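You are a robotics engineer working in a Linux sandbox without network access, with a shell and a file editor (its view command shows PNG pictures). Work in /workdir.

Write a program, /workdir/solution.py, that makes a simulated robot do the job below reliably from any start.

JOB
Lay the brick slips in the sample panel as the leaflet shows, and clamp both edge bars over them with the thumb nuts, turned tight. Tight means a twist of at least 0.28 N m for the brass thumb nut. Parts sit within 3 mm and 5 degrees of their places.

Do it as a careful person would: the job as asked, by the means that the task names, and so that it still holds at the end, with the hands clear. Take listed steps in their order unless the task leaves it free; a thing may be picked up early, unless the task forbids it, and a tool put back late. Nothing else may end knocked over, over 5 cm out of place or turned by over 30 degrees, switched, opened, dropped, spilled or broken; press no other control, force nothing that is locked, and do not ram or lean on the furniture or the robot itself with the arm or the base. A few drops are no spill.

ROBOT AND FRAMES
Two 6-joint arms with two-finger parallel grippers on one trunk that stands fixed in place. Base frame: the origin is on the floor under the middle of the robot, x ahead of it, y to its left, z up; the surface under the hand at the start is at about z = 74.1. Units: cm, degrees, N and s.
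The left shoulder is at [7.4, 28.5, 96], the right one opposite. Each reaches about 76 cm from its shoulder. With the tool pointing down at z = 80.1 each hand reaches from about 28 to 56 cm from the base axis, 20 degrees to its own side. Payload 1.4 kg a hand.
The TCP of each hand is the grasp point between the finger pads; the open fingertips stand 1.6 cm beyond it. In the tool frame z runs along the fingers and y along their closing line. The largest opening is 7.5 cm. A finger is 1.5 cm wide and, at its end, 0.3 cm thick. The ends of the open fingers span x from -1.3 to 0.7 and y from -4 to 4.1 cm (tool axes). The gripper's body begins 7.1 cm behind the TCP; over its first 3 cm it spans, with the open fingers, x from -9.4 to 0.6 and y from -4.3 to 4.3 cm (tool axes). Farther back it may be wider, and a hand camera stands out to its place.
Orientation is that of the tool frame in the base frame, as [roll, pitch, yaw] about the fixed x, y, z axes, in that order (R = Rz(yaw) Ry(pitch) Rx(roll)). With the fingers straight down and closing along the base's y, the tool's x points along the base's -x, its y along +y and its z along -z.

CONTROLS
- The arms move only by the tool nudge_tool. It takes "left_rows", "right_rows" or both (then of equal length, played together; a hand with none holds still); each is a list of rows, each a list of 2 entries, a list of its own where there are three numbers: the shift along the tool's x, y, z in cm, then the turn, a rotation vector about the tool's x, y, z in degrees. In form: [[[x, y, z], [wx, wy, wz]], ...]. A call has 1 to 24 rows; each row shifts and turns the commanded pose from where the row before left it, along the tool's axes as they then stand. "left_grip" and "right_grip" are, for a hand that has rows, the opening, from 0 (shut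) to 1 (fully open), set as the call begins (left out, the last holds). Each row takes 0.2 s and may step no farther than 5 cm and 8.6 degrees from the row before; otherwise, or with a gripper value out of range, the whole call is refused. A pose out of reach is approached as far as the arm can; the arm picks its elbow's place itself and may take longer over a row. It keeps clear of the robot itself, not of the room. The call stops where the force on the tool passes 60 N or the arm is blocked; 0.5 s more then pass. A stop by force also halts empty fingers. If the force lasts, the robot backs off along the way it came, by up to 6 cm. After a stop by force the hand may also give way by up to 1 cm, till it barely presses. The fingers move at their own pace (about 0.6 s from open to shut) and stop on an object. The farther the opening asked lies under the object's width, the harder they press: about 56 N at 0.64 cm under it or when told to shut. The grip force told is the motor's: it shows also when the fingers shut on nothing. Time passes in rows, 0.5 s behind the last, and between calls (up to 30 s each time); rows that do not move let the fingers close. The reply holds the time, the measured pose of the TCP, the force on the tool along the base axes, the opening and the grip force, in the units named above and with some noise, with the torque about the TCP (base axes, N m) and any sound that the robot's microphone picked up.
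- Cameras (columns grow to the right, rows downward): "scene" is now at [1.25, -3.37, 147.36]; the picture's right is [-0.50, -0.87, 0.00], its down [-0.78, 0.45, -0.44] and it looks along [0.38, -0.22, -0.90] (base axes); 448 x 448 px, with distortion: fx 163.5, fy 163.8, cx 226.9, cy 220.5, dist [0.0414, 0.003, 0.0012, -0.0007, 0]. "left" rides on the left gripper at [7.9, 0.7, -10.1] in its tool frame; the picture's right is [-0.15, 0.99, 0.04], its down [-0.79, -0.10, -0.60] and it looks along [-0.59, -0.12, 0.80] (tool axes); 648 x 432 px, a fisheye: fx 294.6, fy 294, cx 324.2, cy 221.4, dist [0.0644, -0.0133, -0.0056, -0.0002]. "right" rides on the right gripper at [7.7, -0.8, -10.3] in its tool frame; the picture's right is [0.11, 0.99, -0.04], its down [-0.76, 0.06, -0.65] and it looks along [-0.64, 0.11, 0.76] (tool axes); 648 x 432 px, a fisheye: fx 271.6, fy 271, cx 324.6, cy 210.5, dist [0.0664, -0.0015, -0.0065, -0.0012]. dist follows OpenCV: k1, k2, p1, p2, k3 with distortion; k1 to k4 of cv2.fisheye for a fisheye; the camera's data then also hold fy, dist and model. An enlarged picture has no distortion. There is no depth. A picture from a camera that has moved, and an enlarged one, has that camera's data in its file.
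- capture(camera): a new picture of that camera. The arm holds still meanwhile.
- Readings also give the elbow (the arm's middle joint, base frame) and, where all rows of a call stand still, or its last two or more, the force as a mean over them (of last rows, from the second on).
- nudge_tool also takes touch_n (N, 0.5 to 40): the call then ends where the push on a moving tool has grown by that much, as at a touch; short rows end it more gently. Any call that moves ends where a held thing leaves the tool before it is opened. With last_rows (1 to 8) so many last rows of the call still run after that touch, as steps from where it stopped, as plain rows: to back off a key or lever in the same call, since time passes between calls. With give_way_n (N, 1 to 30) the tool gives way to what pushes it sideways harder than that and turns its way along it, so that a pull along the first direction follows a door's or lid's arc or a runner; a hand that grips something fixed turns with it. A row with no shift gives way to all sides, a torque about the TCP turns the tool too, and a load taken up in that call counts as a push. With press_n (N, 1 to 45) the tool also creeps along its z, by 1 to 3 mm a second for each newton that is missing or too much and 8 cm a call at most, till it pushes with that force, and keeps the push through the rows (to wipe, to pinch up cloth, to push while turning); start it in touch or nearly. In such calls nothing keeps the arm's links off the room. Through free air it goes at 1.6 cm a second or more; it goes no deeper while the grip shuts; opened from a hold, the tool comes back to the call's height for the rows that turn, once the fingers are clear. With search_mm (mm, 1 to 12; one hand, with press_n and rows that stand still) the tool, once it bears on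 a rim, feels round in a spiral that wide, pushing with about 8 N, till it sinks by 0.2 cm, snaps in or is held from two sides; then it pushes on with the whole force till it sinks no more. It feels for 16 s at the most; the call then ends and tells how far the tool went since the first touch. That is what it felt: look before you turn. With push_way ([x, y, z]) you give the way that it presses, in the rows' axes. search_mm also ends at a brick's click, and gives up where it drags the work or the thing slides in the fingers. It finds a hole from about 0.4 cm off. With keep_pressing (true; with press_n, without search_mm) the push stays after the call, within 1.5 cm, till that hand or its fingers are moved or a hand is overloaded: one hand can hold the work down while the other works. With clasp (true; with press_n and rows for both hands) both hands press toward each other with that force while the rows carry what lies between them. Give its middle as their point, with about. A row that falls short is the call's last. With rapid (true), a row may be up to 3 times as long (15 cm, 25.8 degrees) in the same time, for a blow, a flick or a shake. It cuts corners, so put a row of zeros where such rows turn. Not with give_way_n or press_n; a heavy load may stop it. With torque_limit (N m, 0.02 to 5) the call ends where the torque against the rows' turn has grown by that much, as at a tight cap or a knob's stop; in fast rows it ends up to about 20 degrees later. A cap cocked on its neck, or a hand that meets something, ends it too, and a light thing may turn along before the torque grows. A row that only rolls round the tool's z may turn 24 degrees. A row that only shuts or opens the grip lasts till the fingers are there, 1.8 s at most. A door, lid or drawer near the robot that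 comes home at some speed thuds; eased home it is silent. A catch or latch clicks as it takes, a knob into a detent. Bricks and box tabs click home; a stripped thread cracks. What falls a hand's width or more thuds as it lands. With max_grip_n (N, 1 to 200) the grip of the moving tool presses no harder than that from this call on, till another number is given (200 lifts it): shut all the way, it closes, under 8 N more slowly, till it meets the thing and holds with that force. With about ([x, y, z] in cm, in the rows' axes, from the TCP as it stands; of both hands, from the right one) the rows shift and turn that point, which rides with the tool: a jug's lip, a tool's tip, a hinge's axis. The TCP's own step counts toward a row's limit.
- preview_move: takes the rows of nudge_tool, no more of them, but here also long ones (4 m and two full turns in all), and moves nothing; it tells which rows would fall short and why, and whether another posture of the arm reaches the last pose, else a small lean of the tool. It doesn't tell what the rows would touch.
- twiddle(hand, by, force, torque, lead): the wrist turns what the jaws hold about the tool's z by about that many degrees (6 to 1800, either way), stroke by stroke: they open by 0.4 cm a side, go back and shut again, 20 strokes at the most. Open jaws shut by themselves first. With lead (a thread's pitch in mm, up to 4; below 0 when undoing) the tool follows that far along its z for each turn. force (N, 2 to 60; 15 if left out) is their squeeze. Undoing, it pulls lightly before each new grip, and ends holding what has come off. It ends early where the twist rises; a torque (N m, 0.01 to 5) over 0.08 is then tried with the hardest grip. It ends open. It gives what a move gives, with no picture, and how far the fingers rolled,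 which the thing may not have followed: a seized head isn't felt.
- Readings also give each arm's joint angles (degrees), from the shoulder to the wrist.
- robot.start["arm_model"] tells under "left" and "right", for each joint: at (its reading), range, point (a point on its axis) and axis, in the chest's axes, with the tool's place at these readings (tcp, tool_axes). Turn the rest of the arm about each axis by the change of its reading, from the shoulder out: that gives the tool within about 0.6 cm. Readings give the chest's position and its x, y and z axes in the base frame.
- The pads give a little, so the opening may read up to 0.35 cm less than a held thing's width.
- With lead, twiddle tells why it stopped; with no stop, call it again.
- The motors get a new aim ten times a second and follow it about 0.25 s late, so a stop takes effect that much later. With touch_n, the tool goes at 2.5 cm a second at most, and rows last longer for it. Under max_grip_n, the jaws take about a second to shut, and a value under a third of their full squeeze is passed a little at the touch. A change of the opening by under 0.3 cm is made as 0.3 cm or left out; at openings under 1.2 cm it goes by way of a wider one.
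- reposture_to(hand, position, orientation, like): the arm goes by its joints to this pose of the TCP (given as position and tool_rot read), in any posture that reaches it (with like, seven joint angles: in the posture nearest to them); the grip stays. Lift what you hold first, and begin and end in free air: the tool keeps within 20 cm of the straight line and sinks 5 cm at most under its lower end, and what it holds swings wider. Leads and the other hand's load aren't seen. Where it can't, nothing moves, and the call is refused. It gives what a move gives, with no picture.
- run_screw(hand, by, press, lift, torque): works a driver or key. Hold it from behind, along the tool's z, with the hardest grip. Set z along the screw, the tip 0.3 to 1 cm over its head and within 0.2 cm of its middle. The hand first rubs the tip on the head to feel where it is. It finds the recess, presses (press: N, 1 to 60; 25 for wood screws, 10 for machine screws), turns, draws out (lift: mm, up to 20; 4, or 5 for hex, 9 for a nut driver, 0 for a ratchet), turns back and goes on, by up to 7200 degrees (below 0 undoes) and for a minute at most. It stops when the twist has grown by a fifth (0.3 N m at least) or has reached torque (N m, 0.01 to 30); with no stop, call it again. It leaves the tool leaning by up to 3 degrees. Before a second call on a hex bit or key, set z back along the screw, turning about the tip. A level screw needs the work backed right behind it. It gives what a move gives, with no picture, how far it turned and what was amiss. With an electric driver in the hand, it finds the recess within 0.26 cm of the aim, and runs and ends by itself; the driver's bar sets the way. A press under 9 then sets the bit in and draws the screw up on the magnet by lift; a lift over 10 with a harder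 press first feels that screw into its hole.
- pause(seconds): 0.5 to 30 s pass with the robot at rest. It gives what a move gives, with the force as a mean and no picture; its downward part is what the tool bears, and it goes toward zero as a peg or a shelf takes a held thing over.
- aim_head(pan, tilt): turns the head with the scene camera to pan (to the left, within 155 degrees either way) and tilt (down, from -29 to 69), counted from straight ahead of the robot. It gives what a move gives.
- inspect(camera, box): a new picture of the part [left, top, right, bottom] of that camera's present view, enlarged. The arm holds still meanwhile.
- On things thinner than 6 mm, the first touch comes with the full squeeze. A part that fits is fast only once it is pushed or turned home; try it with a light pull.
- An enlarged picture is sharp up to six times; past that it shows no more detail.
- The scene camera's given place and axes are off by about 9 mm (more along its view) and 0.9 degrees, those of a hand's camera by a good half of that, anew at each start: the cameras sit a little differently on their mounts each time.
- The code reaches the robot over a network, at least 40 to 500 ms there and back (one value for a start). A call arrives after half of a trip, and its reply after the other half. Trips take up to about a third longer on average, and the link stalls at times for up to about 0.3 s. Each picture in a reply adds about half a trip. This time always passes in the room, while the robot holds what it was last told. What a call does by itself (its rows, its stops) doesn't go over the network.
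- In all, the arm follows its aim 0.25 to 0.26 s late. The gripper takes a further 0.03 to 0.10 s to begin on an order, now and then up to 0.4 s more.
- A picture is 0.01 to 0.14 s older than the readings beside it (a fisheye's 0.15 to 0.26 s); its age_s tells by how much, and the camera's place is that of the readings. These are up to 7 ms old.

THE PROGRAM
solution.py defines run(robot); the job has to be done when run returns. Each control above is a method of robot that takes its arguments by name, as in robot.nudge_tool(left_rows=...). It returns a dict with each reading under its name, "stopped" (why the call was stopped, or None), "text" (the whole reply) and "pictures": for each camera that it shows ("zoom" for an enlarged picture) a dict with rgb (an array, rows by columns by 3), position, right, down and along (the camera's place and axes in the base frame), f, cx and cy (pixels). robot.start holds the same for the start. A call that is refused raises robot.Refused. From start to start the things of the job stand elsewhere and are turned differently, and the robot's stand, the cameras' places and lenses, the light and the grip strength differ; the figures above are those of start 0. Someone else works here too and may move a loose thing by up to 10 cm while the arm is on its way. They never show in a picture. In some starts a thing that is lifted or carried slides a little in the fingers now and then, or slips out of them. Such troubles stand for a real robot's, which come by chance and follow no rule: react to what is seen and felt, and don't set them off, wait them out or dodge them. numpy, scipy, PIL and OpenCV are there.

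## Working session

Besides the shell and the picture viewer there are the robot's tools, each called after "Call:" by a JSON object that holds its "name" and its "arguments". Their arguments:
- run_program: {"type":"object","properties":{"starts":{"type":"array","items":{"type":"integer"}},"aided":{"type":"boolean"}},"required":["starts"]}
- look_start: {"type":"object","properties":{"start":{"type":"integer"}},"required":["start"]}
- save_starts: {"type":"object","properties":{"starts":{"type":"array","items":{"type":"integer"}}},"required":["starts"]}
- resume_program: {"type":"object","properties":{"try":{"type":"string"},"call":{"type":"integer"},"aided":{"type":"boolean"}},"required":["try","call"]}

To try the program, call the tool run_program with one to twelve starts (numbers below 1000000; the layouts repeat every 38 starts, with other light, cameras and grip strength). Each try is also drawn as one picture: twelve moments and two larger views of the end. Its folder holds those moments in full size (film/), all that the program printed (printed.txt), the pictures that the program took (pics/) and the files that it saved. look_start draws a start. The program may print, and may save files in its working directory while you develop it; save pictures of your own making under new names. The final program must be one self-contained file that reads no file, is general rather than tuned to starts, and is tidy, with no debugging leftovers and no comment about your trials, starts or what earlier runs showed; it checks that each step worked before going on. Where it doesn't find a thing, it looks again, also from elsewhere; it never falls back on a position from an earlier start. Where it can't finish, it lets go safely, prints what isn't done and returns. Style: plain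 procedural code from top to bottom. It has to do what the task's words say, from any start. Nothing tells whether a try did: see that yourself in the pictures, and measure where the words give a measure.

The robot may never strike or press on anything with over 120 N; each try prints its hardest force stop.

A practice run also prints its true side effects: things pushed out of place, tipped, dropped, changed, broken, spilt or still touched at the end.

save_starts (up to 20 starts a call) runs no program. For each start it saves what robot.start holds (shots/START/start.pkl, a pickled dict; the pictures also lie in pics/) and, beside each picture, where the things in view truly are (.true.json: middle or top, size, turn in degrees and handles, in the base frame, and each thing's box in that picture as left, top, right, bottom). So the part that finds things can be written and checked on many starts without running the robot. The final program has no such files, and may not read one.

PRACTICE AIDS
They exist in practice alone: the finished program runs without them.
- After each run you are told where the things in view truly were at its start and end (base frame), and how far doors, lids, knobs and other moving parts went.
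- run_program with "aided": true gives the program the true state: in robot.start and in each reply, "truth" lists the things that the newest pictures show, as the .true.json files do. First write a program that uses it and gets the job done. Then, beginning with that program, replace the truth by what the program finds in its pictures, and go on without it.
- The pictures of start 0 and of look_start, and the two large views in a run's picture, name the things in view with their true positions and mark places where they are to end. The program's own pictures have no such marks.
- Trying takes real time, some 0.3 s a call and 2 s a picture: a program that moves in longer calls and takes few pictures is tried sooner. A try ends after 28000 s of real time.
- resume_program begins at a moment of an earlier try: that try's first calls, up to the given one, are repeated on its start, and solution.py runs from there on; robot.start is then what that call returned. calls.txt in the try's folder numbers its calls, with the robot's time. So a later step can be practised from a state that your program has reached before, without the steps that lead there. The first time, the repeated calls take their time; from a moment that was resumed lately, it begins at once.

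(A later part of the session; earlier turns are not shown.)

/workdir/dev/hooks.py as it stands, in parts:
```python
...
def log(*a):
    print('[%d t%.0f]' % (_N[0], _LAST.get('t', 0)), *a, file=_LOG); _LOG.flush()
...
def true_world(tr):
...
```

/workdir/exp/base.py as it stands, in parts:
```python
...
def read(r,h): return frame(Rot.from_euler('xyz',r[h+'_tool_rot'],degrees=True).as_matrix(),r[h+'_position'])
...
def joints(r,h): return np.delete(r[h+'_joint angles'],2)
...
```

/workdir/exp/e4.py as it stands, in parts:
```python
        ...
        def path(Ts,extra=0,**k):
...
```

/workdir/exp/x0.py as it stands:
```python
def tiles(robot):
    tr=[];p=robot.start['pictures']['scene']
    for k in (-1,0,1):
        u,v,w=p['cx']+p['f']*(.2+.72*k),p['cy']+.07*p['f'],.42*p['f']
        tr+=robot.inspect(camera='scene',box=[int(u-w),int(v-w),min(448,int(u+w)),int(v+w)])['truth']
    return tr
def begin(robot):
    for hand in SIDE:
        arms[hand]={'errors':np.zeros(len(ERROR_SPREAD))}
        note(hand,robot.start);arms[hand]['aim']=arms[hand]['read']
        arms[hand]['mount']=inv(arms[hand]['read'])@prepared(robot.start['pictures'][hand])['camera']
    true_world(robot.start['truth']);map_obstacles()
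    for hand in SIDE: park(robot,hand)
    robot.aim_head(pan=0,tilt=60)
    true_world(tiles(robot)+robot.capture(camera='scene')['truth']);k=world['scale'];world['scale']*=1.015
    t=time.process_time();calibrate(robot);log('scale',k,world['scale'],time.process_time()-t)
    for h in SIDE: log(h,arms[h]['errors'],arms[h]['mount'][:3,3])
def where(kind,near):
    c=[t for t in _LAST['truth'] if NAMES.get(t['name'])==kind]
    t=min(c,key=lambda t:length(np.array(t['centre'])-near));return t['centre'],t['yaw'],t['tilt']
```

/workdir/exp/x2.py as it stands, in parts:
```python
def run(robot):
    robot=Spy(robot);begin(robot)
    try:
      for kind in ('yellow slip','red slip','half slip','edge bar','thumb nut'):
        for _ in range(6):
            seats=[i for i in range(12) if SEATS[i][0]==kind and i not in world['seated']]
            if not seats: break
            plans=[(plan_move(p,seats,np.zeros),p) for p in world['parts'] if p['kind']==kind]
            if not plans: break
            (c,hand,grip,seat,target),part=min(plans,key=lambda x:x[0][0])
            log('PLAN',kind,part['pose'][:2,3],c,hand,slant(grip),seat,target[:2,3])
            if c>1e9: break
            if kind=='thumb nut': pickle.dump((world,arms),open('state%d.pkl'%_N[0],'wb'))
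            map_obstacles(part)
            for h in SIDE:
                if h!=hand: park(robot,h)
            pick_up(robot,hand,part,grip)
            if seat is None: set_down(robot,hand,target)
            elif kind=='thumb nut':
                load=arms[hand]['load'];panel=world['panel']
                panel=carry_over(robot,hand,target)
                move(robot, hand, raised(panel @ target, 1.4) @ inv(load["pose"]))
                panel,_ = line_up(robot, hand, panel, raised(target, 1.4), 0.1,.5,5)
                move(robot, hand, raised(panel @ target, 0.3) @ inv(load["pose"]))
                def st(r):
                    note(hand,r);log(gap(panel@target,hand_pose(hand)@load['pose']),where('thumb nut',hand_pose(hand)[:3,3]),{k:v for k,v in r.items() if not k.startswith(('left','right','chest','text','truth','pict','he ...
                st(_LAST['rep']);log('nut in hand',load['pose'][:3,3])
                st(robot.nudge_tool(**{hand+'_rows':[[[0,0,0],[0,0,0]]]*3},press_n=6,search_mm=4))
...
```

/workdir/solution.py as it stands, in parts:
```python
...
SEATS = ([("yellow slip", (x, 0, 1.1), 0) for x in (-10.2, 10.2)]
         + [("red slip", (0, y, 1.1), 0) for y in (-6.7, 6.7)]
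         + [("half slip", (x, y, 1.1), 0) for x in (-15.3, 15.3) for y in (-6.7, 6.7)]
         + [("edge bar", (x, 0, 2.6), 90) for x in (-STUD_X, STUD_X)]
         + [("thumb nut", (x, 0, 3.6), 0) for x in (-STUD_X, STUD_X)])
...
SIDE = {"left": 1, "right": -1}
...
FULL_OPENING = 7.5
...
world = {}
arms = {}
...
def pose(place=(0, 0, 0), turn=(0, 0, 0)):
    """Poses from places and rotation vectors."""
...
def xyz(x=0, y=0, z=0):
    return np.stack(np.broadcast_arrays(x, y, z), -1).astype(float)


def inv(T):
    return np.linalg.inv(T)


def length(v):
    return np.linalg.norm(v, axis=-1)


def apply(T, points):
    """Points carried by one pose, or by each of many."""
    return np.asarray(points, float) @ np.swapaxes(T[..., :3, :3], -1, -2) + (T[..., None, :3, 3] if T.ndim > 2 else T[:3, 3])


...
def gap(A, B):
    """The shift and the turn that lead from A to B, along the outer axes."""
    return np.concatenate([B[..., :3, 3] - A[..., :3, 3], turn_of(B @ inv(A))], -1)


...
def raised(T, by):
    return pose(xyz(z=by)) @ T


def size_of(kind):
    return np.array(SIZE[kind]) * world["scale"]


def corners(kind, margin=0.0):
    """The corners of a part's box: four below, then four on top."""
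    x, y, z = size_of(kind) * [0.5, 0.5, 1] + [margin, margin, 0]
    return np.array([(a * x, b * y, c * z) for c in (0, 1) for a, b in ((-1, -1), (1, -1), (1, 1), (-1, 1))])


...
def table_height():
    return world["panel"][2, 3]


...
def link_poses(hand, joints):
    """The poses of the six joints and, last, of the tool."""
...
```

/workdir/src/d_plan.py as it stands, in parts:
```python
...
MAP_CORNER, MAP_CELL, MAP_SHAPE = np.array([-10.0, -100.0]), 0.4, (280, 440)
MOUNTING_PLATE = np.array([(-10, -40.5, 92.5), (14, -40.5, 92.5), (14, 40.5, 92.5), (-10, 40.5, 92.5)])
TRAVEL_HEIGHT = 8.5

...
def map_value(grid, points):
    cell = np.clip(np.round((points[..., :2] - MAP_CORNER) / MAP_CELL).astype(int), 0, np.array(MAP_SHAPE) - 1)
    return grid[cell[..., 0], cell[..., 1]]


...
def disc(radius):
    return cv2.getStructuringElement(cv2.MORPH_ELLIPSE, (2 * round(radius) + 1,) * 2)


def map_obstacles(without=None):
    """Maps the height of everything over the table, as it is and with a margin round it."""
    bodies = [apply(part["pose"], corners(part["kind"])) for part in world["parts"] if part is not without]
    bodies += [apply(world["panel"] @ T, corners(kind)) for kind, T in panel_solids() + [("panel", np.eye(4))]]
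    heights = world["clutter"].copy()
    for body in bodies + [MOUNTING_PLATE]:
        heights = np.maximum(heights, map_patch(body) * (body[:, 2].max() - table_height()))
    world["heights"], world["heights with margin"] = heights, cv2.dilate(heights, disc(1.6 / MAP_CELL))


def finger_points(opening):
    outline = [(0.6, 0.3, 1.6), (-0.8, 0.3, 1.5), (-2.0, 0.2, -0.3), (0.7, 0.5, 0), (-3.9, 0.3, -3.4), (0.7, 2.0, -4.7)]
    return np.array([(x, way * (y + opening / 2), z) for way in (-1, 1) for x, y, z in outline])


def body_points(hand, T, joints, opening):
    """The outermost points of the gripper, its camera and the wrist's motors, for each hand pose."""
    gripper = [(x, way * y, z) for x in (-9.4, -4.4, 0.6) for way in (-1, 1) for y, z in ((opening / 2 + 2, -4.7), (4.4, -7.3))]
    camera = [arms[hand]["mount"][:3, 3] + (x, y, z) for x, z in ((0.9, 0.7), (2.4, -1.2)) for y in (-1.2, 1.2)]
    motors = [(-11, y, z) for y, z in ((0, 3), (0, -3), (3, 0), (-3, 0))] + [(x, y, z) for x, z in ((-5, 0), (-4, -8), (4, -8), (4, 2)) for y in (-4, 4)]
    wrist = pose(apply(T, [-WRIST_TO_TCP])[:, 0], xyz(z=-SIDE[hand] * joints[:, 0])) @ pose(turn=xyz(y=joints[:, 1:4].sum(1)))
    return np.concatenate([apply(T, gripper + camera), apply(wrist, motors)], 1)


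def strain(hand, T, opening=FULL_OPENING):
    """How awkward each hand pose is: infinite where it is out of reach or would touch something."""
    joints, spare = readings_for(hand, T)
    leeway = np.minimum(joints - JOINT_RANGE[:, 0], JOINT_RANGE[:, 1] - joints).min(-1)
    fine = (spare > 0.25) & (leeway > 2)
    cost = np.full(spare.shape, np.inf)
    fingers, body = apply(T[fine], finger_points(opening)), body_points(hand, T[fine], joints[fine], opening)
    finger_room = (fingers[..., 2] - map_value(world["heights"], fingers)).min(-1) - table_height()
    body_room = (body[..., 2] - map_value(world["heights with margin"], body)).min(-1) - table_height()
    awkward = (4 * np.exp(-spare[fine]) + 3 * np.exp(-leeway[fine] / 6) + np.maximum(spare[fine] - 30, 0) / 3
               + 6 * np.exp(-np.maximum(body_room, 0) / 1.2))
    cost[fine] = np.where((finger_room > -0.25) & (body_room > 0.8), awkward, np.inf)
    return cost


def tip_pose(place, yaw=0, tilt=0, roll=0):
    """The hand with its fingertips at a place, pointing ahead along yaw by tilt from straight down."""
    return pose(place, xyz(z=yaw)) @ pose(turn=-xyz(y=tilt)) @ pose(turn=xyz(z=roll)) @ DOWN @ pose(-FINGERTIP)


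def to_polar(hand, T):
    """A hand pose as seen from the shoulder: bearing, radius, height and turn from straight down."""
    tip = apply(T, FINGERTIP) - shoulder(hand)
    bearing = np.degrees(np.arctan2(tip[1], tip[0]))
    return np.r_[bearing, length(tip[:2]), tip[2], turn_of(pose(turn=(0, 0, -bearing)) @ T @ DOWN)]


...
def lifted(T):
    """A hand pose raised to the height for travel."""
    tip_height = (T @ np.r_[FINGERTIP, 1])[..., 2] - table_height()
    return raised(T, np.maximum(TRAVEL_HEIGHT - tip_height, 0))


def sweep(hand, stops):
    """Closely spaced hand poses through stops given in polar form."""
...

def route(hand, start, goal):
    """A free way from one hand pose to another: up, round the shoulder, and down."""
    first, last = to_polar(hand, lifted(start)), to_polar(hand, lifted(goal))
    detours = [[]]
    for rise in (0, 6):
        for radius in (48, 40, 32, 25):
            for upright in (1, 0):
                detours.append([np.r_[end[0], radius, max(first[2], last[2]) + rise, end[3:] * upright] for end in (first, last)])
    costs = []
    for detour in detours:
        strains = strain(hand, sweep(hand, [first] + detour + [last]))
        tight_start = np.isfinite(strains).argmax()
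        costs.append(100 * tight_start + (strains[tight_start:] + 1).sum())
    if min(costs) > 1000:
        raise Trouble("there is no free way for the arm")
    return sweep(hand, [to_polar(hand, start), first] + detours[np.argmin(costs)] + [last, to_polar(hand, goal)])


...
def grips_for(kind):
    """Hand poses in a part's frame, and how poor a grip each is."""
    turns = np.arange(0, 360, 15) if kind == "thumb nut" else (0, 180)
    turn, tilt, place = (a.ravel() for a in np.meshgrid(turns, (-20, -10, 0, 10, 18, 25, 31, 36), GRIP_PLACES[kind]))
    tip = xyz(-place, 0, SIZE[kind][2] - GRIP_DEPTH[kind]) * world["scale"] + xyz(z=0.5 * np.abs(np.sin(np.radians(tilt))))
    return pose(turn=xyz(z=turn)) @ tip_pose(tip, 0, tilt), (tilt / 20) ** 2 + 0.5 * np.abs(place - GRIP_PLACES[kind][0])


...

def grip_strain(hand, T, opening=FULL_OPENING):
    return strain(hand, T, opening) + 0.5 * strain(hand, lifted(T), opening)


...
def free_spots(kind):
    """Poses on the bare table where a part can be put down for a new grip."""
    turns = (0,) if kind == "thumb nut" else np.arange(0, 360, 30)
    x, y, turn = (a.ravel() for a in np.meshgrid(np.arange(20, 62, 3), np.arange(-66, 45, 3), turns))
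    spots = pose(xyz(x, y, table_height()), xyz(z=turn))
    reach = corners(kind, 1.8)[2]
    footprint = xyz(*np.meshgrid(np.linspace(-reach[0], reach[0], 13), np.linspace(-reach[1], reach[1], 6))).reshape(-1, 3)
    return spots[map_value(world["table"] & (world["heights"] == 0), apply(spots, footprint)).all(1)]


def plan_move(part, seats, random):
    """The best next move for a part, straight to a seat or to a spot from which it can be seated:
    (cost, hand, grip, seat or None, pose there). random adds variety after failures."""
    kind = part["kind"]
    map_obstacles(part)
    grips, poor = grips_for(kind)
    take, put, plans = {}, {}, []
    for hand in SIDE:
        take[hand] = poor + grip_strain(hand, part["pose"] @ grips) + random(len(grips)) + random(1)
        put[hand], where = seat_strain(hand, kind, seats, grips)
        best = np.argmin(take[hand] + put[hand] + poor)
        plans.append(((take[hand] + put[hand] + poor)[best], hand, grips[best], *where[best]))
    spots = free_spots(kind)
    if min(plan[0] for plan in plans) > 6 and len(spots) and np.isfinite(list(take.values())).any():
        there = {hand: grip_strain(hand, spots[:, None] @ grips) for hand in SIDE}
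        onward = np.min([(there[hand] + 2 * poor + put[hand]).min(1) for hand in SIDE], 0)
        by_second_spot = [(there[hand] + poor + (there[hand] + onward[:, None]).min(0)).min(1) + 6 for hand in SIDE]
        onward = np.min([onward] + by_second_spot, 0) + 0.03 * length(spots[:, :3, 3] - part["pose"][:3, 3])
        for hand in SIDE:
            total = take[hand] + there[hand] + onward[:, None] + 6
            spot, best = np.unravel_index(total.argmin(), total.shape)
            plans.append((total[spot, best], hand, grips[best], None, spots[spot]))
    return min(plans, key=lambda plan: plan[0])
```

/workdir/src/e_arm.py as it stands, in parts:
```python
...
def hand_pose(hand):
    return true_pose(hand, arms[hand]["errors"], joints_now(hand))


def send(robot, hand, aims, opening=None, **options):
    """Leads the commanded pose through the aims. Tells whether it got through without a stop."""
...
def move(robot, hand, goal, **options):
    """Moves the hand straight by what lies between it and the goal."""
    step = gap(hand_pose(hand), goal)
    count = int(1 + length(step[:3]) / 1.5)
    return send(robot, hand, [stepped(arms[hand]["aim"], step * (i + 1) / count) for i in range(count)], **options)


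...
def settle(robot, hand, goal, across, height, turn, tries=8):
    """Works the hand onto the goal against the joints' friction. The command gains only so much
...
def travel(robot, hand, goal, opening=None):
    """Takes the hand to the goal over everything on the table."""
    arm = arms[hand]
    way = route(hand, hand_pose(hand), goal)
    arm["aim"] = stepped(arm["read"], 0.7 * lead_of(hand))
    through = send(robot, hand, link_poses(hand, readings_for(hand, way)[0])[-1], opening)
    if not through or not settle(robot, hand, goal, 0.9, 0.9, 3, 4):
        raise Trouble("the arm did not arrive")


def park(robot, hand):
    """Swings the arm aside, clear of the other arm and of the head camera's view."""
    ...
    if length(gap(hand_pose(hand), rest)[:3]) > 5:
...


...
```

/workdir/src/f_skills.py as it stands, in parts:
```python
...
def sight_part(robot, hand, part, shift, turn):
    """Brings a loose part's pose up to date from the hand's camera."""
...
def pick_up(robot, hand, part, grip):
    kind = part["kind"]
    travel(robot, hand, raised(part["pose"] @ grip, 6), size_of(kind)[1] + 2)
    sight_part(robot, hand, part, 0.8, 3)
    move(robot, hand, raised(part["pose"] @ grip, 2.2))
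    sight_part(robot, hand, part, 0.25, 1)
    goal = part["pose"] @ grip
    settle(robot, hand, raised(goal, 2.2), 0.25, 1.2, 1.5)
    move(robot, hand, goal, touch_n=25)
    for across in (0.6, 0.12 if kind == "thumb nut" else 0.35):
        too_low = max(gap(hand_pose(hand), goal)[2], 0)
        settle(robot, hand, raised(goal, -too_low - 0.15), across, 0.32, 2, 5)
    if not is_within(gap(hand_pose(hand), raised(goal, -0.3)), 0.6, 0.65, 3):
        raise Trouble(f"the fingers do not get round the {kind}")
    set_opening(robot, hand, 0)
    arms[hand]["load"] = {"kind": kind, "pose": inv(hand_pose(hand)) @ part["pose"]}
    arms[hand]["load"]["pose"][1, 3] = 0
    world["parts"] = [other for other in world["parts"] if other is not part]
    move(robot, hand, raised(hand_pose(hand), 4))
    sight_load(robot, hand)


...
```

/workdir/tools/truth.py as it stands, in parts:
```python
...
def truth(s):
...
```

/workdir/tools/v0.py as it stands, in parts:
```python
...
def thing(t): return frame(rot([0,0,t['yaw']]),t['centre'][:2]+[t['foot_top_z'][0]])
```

```bash
cd /workdir && python3 - <<'EOF'
s=open('src/d_plan.py').read()
s=s.replace('''MOUNTING_PLATE = np.array([(-10, -40.5, 92.5), (14, -40.5, 92.5), (14, 40.5, 92.5), (-10, 40.5, 92.5)])
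''','''# The robot's trunk, and the front, side and top of the zone that its controller keeps the arms out of.
TRUNK = np.array([(x, y, 92.0) for x in (-10, 13.5) for y in (-40.5, 40.5)])
TRUNK_ZONE = np.array([16.3, 43.2, 94.3])
''').replace("[MOUNTING_PLATE]","[TRUNK]")
s=s.replace("((opening / 2 + 2, -4.7), (4.4, -7.3))","((opening / 2 + 2.55, -5), (4.3, -7.3))")
s=s.replace("apply(T, gripper + camera)","apply(T, camera + gripper)").replace("The outermost points of the gripper, its camera and the wrist's motors, for each hand pose.","The outermost points of the camera (four), the gripper and the wrist's motors, for each hand pose.")
a=s.index('    fingers, body = apply(');b=s.index('def tip_pose(')
s=s[:a]+'''    T, joints, spare, leeway = T[fine], joints[fine], spare[fine], leeway[fine]
    fingers, body = apply(T, finger_points(opening)), body_points(hand, T, joints, opening)
    finger_room = (fingers[..., 2] - map_value(world["heights"], fingers)).min(-1) - table_height()
    body_room = (body[..., 2] - map_value(world["heights with margin"], body)).min(-1) - table_height()
    near, trunk_room = T[:, 0, 3] < 36, np.full(len(T), 9.0)
    as_read = body_points(hand, link_poses(hand, joints[near])[-1], joints[near], opening)[:, 4:]
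    as_read[..., 1] = np.abs(as_read[..., 1])
    trunk_room[near] = (as_read - TRUNK_ZONE).max(-1).min(-1)
    awkward = (4 * np.exp(-spare) + 3 * np.exp(-leeway / 6) + np.maximum(spare - 30, 0) / 4
               + 6 * np.exp(-np.abs(body_room) / 1.2) + 6 * np.exp(-np.abs(trunk_room) / 0.6))
    cost[fine] = np.where((finger_room > -0.25) & (body_room > 0.8) & (trunk_room > 0.3), awkward, np.inf)
    return cost


'''+s[b:]
s=s.replace("def route(hand, start, goal):","def route(hand, start, goal, opening):").replace("strain(hand, sweep(hand, [first] + detour + [last]))","strain(hand, sweep(hand, [first] + detour + [last]), opening)")
s=s.replace('''def grip_strain(hand, T, opening=FULL_OPENING):
    return strain(hand, T, opening) + 0.5 * strain(hand, lifted(T), opening)
''','''def opening_for(kind):
    return min(size_of(kind)[1] + 1.5, FULL_OPENING)


def grip_strain(hand, T, opening):
    """The strain of going down to hand poses from the height for travel."""
    cost = strain(hand, T, opening)
    cost[cost < np.inf] += 0.5 * strain(hand, lifted(T[cost < np.inf]), opening)
    return cost
''')
s=s.replace('grip_strain(hand, part["pose"] @ grips)','grip_strain(hand, part["pose"] @ grips, opening_for(kind))').replace("grip_strain(hand, spots[:, None] @ grips)","grip_strain(hand, spots[:, None] @ grips, opening_for(kind))")
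s=s.replace('''    world["heights"], world["heights with margin"] = heights, cv2.dilate(heights, disc(1.6 / MAP_CELL))
''','''    world["heights"], world["heights with margin"] = heights, cv2.dilate(heights, disc(1.6 / MAP_CELL))
    world["room"] = (cv2.distanceTransform(np.uint8(heights == 0), cv2.DIST_L2, 5) - 0.5) * MAP_CELL


def room_round(kind, T):
    """How far a part at each of these poses would be from the nearest other thing."""
    x, y, _ = corners(kind)[2]
    footprint = xyz(*np.meshgrid(np.linspace(-x, x, int(2 + 1.3 * x)), np.linspace(-y, y, int(2 + y)))).reshape(-1, 3)
    return map_value(world["room"], apply(T, footprint)).min(-1)
''')
a=s.index('    reach = corners(kind, 1.8)');b=s.index('def plan_move(')
s=s[:a]+'''    return spots[(room_round(kind, spots) > 1.8) & map_value(world["table"], apply(spots, corners(kind))).all(1)]


'''+s[b:]
s+='''def plan_slide(part, random):
    """The first stroke of sliding a part, under the shut fingers, to where it can be gripped:
    (cost, hand, the hand's pose in the part's frame, shift)."""
    kind, start = part["kind"], part["pose"]
    map_obstacles(part)

    def strokes(step, lengths):
        angle, far = np.meshgrid(np.radians(np.arange(0, 360, step)), lengths)
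        return xyz(far * np.cos(angle), far * np.sin(angle)).reshape(-1, 3)

    def tightness(before, shifts):
        way = pose(before[:, None] + shifts[:, None] * np.linspace(0.1, 1, 10)[:, None]) @ start
        room = room_round(kind, way)
        free = (room.min(1) > min(0.5, room_round(kind, start) - 0.1)) & (room[:, -1] > 0.5)
        on_table = way[:, -1, 0, 3] > min(start[0, 3] - 0.1, 22)
        return np.where(free & on_table, length(shifts) * (0.15 + 0.5 * np.exp(-room).mean(1)), np.inf)

    first, second = strokes(6, (1.5, 3, 5, 8, 11, 15, 19, 23, 28)), strokes(45, (0, 3, 6, 10))[7:]
    cost = tightness(0 * first, first)
    first, cost = np.repeat(first[cost < np.inf], len(second), 0), np.repeat(cost[cost < np.inf], len(second))
    second = np.resize(second, first.shape)
    cost = cost + tightness(first, second) + 0.7 * second.any(1) + random(len(cost))
    first, second, cost = first[cost < np.inf], second[cost < np.inf], cost[cost < np.inf]
    ends, index = np.unique(np.round((first + second) / [1, 2, 1]) * [1, 2, 1], axis=0, return_inverse=True)
    grips, poor = grips_for(kind)
    there = (pose(ends) @ start)[:, None] @ grips[poor < 2]
    cost += np.min([(grip_strain(hand, there, opening_for(kind) + 1) + poor[poor < 2]).min(1) for hand in SIDE], 0)[index]

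    plans = [(np.inf, None, None, None)]
    tilt, roll = (a.ravel() for a in np.meshgrid((-30, -15, 0, 15, 30, 42, 50, 58, 64), np.arange(-105, 106, 15)))
    for _ in range(30):
        if not np.isfinite(cost).any():
            break
        best = cost.argmin()
        shift = first[best] * min(1, 12 / length(first[best]))
        # The fingertips press a little ahead of the middle, so that the part trails straight.
        ahead = np.clip(apply(inv(start), start[:3, 3] + 9 * shift), -0.11 * size_of(kind), 0.11 * size_of(kind))
        spot = apply(start, (ahead[0] * abs(start[:3, 0] @ shift) / length(shift), 0, size_of(kind)[2]))
        for hand in SIDE:
            bearing = to_polar(hand, tip_pose(spot))[0]
            presses = np.vstack([tip_pose(spot, yaw, tilt, roll) for yaw in (bearing, 0)])
            total = sum(grip_strain(hand, pose(share * shift) @ presses, 0) for share in (0, 0.5, 1)) / 3
            total += np.tile((tilt / 40) ** 2 + (roll / 120) ** 2, 2) + random(len(total))
            plans.append((total.min() + cost[best], hand, inv(start) @ presses[total.argmin()], shift))
        cost[length(first - first[best]) < 0.1 * length(first[best])] = np.inf
    return min(plans, key=lambda plan: plan[0])


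'''
open('src/d_plan.py','w').write(s)
s=open('src/e_arm.py').read()
s=s.replace('route(hand, hand_pose(hand), goal)','route(hand, hand_pose(hand), goal, arm["opening"] if opening is None else opening)')
open('src/e_arm.py','w').write(s)
s=open('src/f_skills.py').read()
s=s.replace("size_of(kind)[1] + 2)","opening_for(kind))")
s+='''def slide(robot, hand, part, press, shift):
    """Presses the shut fingers lightly on a part and draws it over the table."""
    travel(robot, hand, raised(part["pose"] @ press, 5), 0)
    sight_part(robot, hand, part, 0.8, 3)
    touch = part["pose"] @ press
    move(robot, hand, raised(touch, 1.2))
    settle(robot, hand, raised(touch, 1.2), 0.25, 0.7, 3, 4)
    move(robot, hand, raised(touch, -1.6), touch_n=25)
    count = int(2 + length(shift) / 0.7)
    aim, overrun = arms[hand]["aim"], 1 + 0.8 / length(shift)
    send(robot, hand, [pose(shift * overrun * (i + 1) / count) @ aim for i in range(count)])
    part["pose"] = pose(gap(touch, hand_pose(hand))[:3] * [1, 1, 0]) @ part["pose"]
    send(robot, hand, [arms[hand]["read"], raised(arms[hand]["read"], 6)])
    sight_part(robot, hand, part, 1.0, 8)


'''
open('src/f_skills.py','w').write(s)
s=open('exp/x2.py').read()
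s=s.replace("            if c>1e9: break\n","""            if c>1e9:
                t=time.time();(c,hand,press,shift),part=min([(plan_slide(p,np.zeros),p) for p in world['parts'] if p['kind']==kind],key=lambda x:x[0][0])
                log('PLAN slide',c,hand,shift,time.time()-t)
                if c>1e9: break
                map_obstacles(part)
                for h in SIDE:
                    if h!=hand: park(robot,h)
                slide(robot,hand,part,press,shift);continue
""").replace("range(6)","range(10)")
open('exp/x2.py','w').write(s)
s=open('exp/x0.py').read()
s=s.replace("robot.capture(camera='scene')['truth']","robot.start['truth']")
open('exp/x0.py','w').write(s)
EOF
cat src/[a-f]_*.py dev/hooks.py exp/x0.py exp/x2.py > solution.py
cat > tools/simplan.py <<'EOF'
import glob,sys
for f in sorted(glob.glob('/workdir/src/[a-f]_*.py'))+['/workdir/dev/hooks.py']: exec(open(f).read())
sys.path.insert(0,'/workdir/tools');from truth import truth
for s in map(int,sys.argv[1:]):
    world.clear();true_world(truth(s));o='';t=time.time()
    for h in SIDE: arms[h]=dict(errors=np.array([0,0,0,1.25,0,0,.1,.2,1.1,.7,.1,-.45,0,-.6,0,0,0,0,0]),mount=pose((8.1,0,-10.5)))
    for kind in ('yellow slip','red slip','half slip','edge bar','thumb nut'):
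        o+=' '+kind[0].upper()+':'
        for _ in range(12):
            seats=[i for i in range(12) if SEATS[i][0]==kind and i not in world['seated']]
            ps=[p for p in world['parts'] if p['kind']==kind]
            if not ps: break
            (c,hand,grip,seat,target),part=min([(plan_move(p,seats,np.zeros),p) for p in ps],key=lambda x:x[0][0])
            if c>1e9:
                (c,hand,press,shift),part=min([(plan_slide(p,np.zeros),p) for p in ps],key=lambda x:x[0][0])
                if c>1e9: o+='STUCK%s'%part['pose'][:2,3];world['parts']=[p for p in world['parts'] if p is not part];continue
                part['pose']=pose(shift)@part['pose'];o+='d%.0f/%.0f,'%(length(shift),c)
            elif seat is None: part['pose']=target;o+='s%.0f,'%c
            else: world['seated'][seat]=target;world['parts']=[p for p in world['parts'] if p is not part];o+='%s%.0f,'%(hand[0].upper(),c)
    print(s,o,'%.0fs'%(time.time()-t),flush=True)
EOF
cd /tmp; export OMP_NUM_THREADS=1; (python3 /workdir/tools/simplan.py $(seq 0 18) > p1.txt 2>&1 &  python3 /workdir/tools/simplan.py $(seq 19 37) > p2.txt 2>&1; wait); cat p1.txt p2.txt
```

```text
0  Y:R-1,R2, R:R0,s7,R0, H:R1,L2,d8/2,R-2,d12/5,R5, E:R-3,R6, T:R-2,R5, 4s
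1  Y:R-2,L-1, R:R1,R2, H:L-2,L1,d11/3,R-2,d11/5,R1, E:R-3,L-3, T:s7,R-3,s9,L-3, 5s
2  Y:R-1,L1, R:R0,s7,R0, H:R6,d11/3,L-2,d11/5,R1,d12/6,L3, E:R-3,L3, T:R-2,s6,L-2, 10s
3  Y:R-1,L-1, R:R-0,L1, H:L-2,R0,R9,s12,L-1, E:R-3,d12/5,L3, T:R-3,L-3, 8s
4  Y:R-1,R2, R:R0,R0, H:L-2,R1,R2,R7, E:R-1,d12/6,d2/2,L3, T:R-2,R6, 4s
5  Y:R-1,L-1, R:R-0,L2, H:L-2,R-2,R0,d12/6,L6, E:d3/2,L-2,d12/5,R4, T:R-3,s6,L-3, 4s
6  Y:R-1,L2, R:R-0,d11/4,R0, H:L-1,R2,d12/6,d8/2,R-2,d12/7,R10, E:R-2,s15,L-2, T:R0,s8,L-1, 9s
7  Y:R-1,L-1, R:R0,s7,R0, H:L-2,L4,d12/4,R1,d11/6,d8/3,R-1, E:R-3,R6, T:R-2,s9,L-3, 5s
8  Y:R-1,R2, R:R1,s7,R0, H:L-1,L1,R7,d12/6,R3, E:R-3,L-3, T:s6,L-3,s8,R-3, 7s
9  Y:R-1,L0, R:R0,R1, H:L-2,R-2,R0,L0, E:d11/6,R-1,d12/9,d11/5,d8/3,L-3, T:R-3,s5,L-3, 3s
10  Y:R-1,L1, R:R-0,L3, H:R-2,L1,L9,d11/3,R-2, E:R-3,R6, T:R-3,s10,L-2, 5s
11  Y:R-1,L-1, R:R0,R4, H:L-2,R5,d12/5,R3,d12/8,d12/4,L2, E:R-3,L-3, T:s6,L-3,s7,R-3, 5s
12  Y:R-1,R2, R:R0,s7,R1, H:L-2,R3,R7,L8, E:R-3,R4, T:s7,R-3,d12/5,s9,L1, 7s
13  Y:R-2,STUCK[ 22.  -29.7] R:L1,s8,R1, H:L-2,L-2,R-2,R1, E:R-3,d12/9,d11/5,d3/1,L-3, T:L-3,R1, 2s
14  Y:R-1,L-1, R:R-0,L3, H:R-2,L-2,L-1,R-0, E:R-3,L-3, T:L-3,R-2, 1s
15  Y:R-1,L0, R:R-0,R0, H:L-1,L1,R4,d12/8,d12/4,R0, E:R-3,L-2, T:s6,R-3,s7,L-3, 4s
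16  Y:L-1,s9,R2, R:R0,R2, H:L-2,R-2,L-2,d8/2,R-2, E:d12/5,d5/2,R-2,d12/8,d8/5,d5/2,L-3, T:R-3,s5,L-3, 5s
17  Y:R-1,d5/5,L0, R:R-0,L3, H:L-2,L-1,R1,R5, E:R-2,d3/5,L-0, T:s6,L-3,s7,R-3, 4s
18  Y:R-2,L-1, R:R0,L2, H:L-2,R-0,L1,R8, E:R-3,L1, T:R-3,s6,L-3, 4s
19  Y:R-1,L0, R:R0,R5, H:L-2,R3,L5,d8/3,R-0, E:R-3,R4, T:s6,R-3,s10,L-2, 6s
20  Y:R-1,L-1, R:R1,d3/1,R0, H:L-1,R0,d11/3,R-1,d11/3,L-1, E:d11/2,R-2,d5/3,L-1, T:R-2,R5, 10s
21  Y:R-1,L-1, R:L0,R1, H:R-2,R-1,L3,d8/2,L-1, E:R-3,L-3, T:R-3,s6,L-3, 3s
22  Y:R-1,L0, R:R0,R5, H:L-2,R-1,L3,R8, E:R-3,L-3, T:s6,R-3,s15,s5,L-2, 9s
23  Y:R-2,R2, R:L2,R2, H:R-2,L1,L4,d11/3,R-1, E:L-2,R-0, T:R-3,R5, 2s
24  Y:R-1,R2, R:R-0,s7,R0, H:L-1,R8,L10,d12/6,R2, E:R-3,R5, T:R-3,s13,R4, 7s
25  Y:R-1,L1, R:R0,R2, H:L-2,R-1,L8,d12/4,R-1, E:R-3,R5, T:R-0,s13,L-1, 5s
26  Y:L-1,L8, R:R0,R1, H:L-1,R-1,L5,R5, E:R-3,L-3, T:s7,R-3,d12/5,s6,L-3, 3s
27  Y:R-1,L-1, R:R0,R0, H:L-2,L-0,R2,R3, E:L-1,d12/3,R-1, T:R-3,L-0, 2s
28  Y:R-1,d8/2,L-0, R:R-0,R1, H:L-2,R1,R7,d11/4,R4, E:R-3,d12/6,L4, T:R-1,R6, 6s
29  Y:R-1,L-0, R:R0,R8, H:L-1,R5,d8/2,L2,d12/4,d5/1,R-2, E:R-3,L-2, T:s6,R-3,s14,L-2, 6s
30  Y:L-1,d2/6,R1, R:R0,R0, H:L-2,R-2,R3,d12/5,d5/2,R4, E:L-1,d8/2,s4,R-2, T:R-3,R6, 4s
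31  Y:R-1,L-1, R:R0,s9,R3, H:L-2,R-2,L-0,d12/3,R-2, E:R-3,L2, T:R-2,s6,L-3, 2s
32  Y:R-1,R3, R:R0,L7, H:R-2,R-2,L-2,L1, E:d12/5,R2,d12/9,d11/6,d8/3,L-3, T:R-3,s8,L-3, 4s
33  Y:R-1,L2, R:R0,L2, H:R-2,L6,d5/2,R-1,STUCK[63.7 -4.3] E:R-3,L5, T:s6,R-3, 4s
34  Y:R-1,L-1, R:R-0,L1, H:L-2,R-2,L0,R1, E:d3/2,L-2,d11/4,R-2, T:L-3,s6,R-3, 3s
35  Y:R-1,L0, R:R0,L3, H:L-2,R1,d8/2,L4,d12/5,R1, E:R-3,R5, T:s6,R-3,s7,L-3, 5s
36  Y:R-1,L2, R:R0,R0, H:L-2,R4,L5,R7, E:R-3,R5, T:L-1,s7,R-3, 5s
37  Y:R-1,L-1, R:R-0,R0, H:L-1,R1,R2,L8, E:R-0,d11/3,R6, T:R-3, 4s
```

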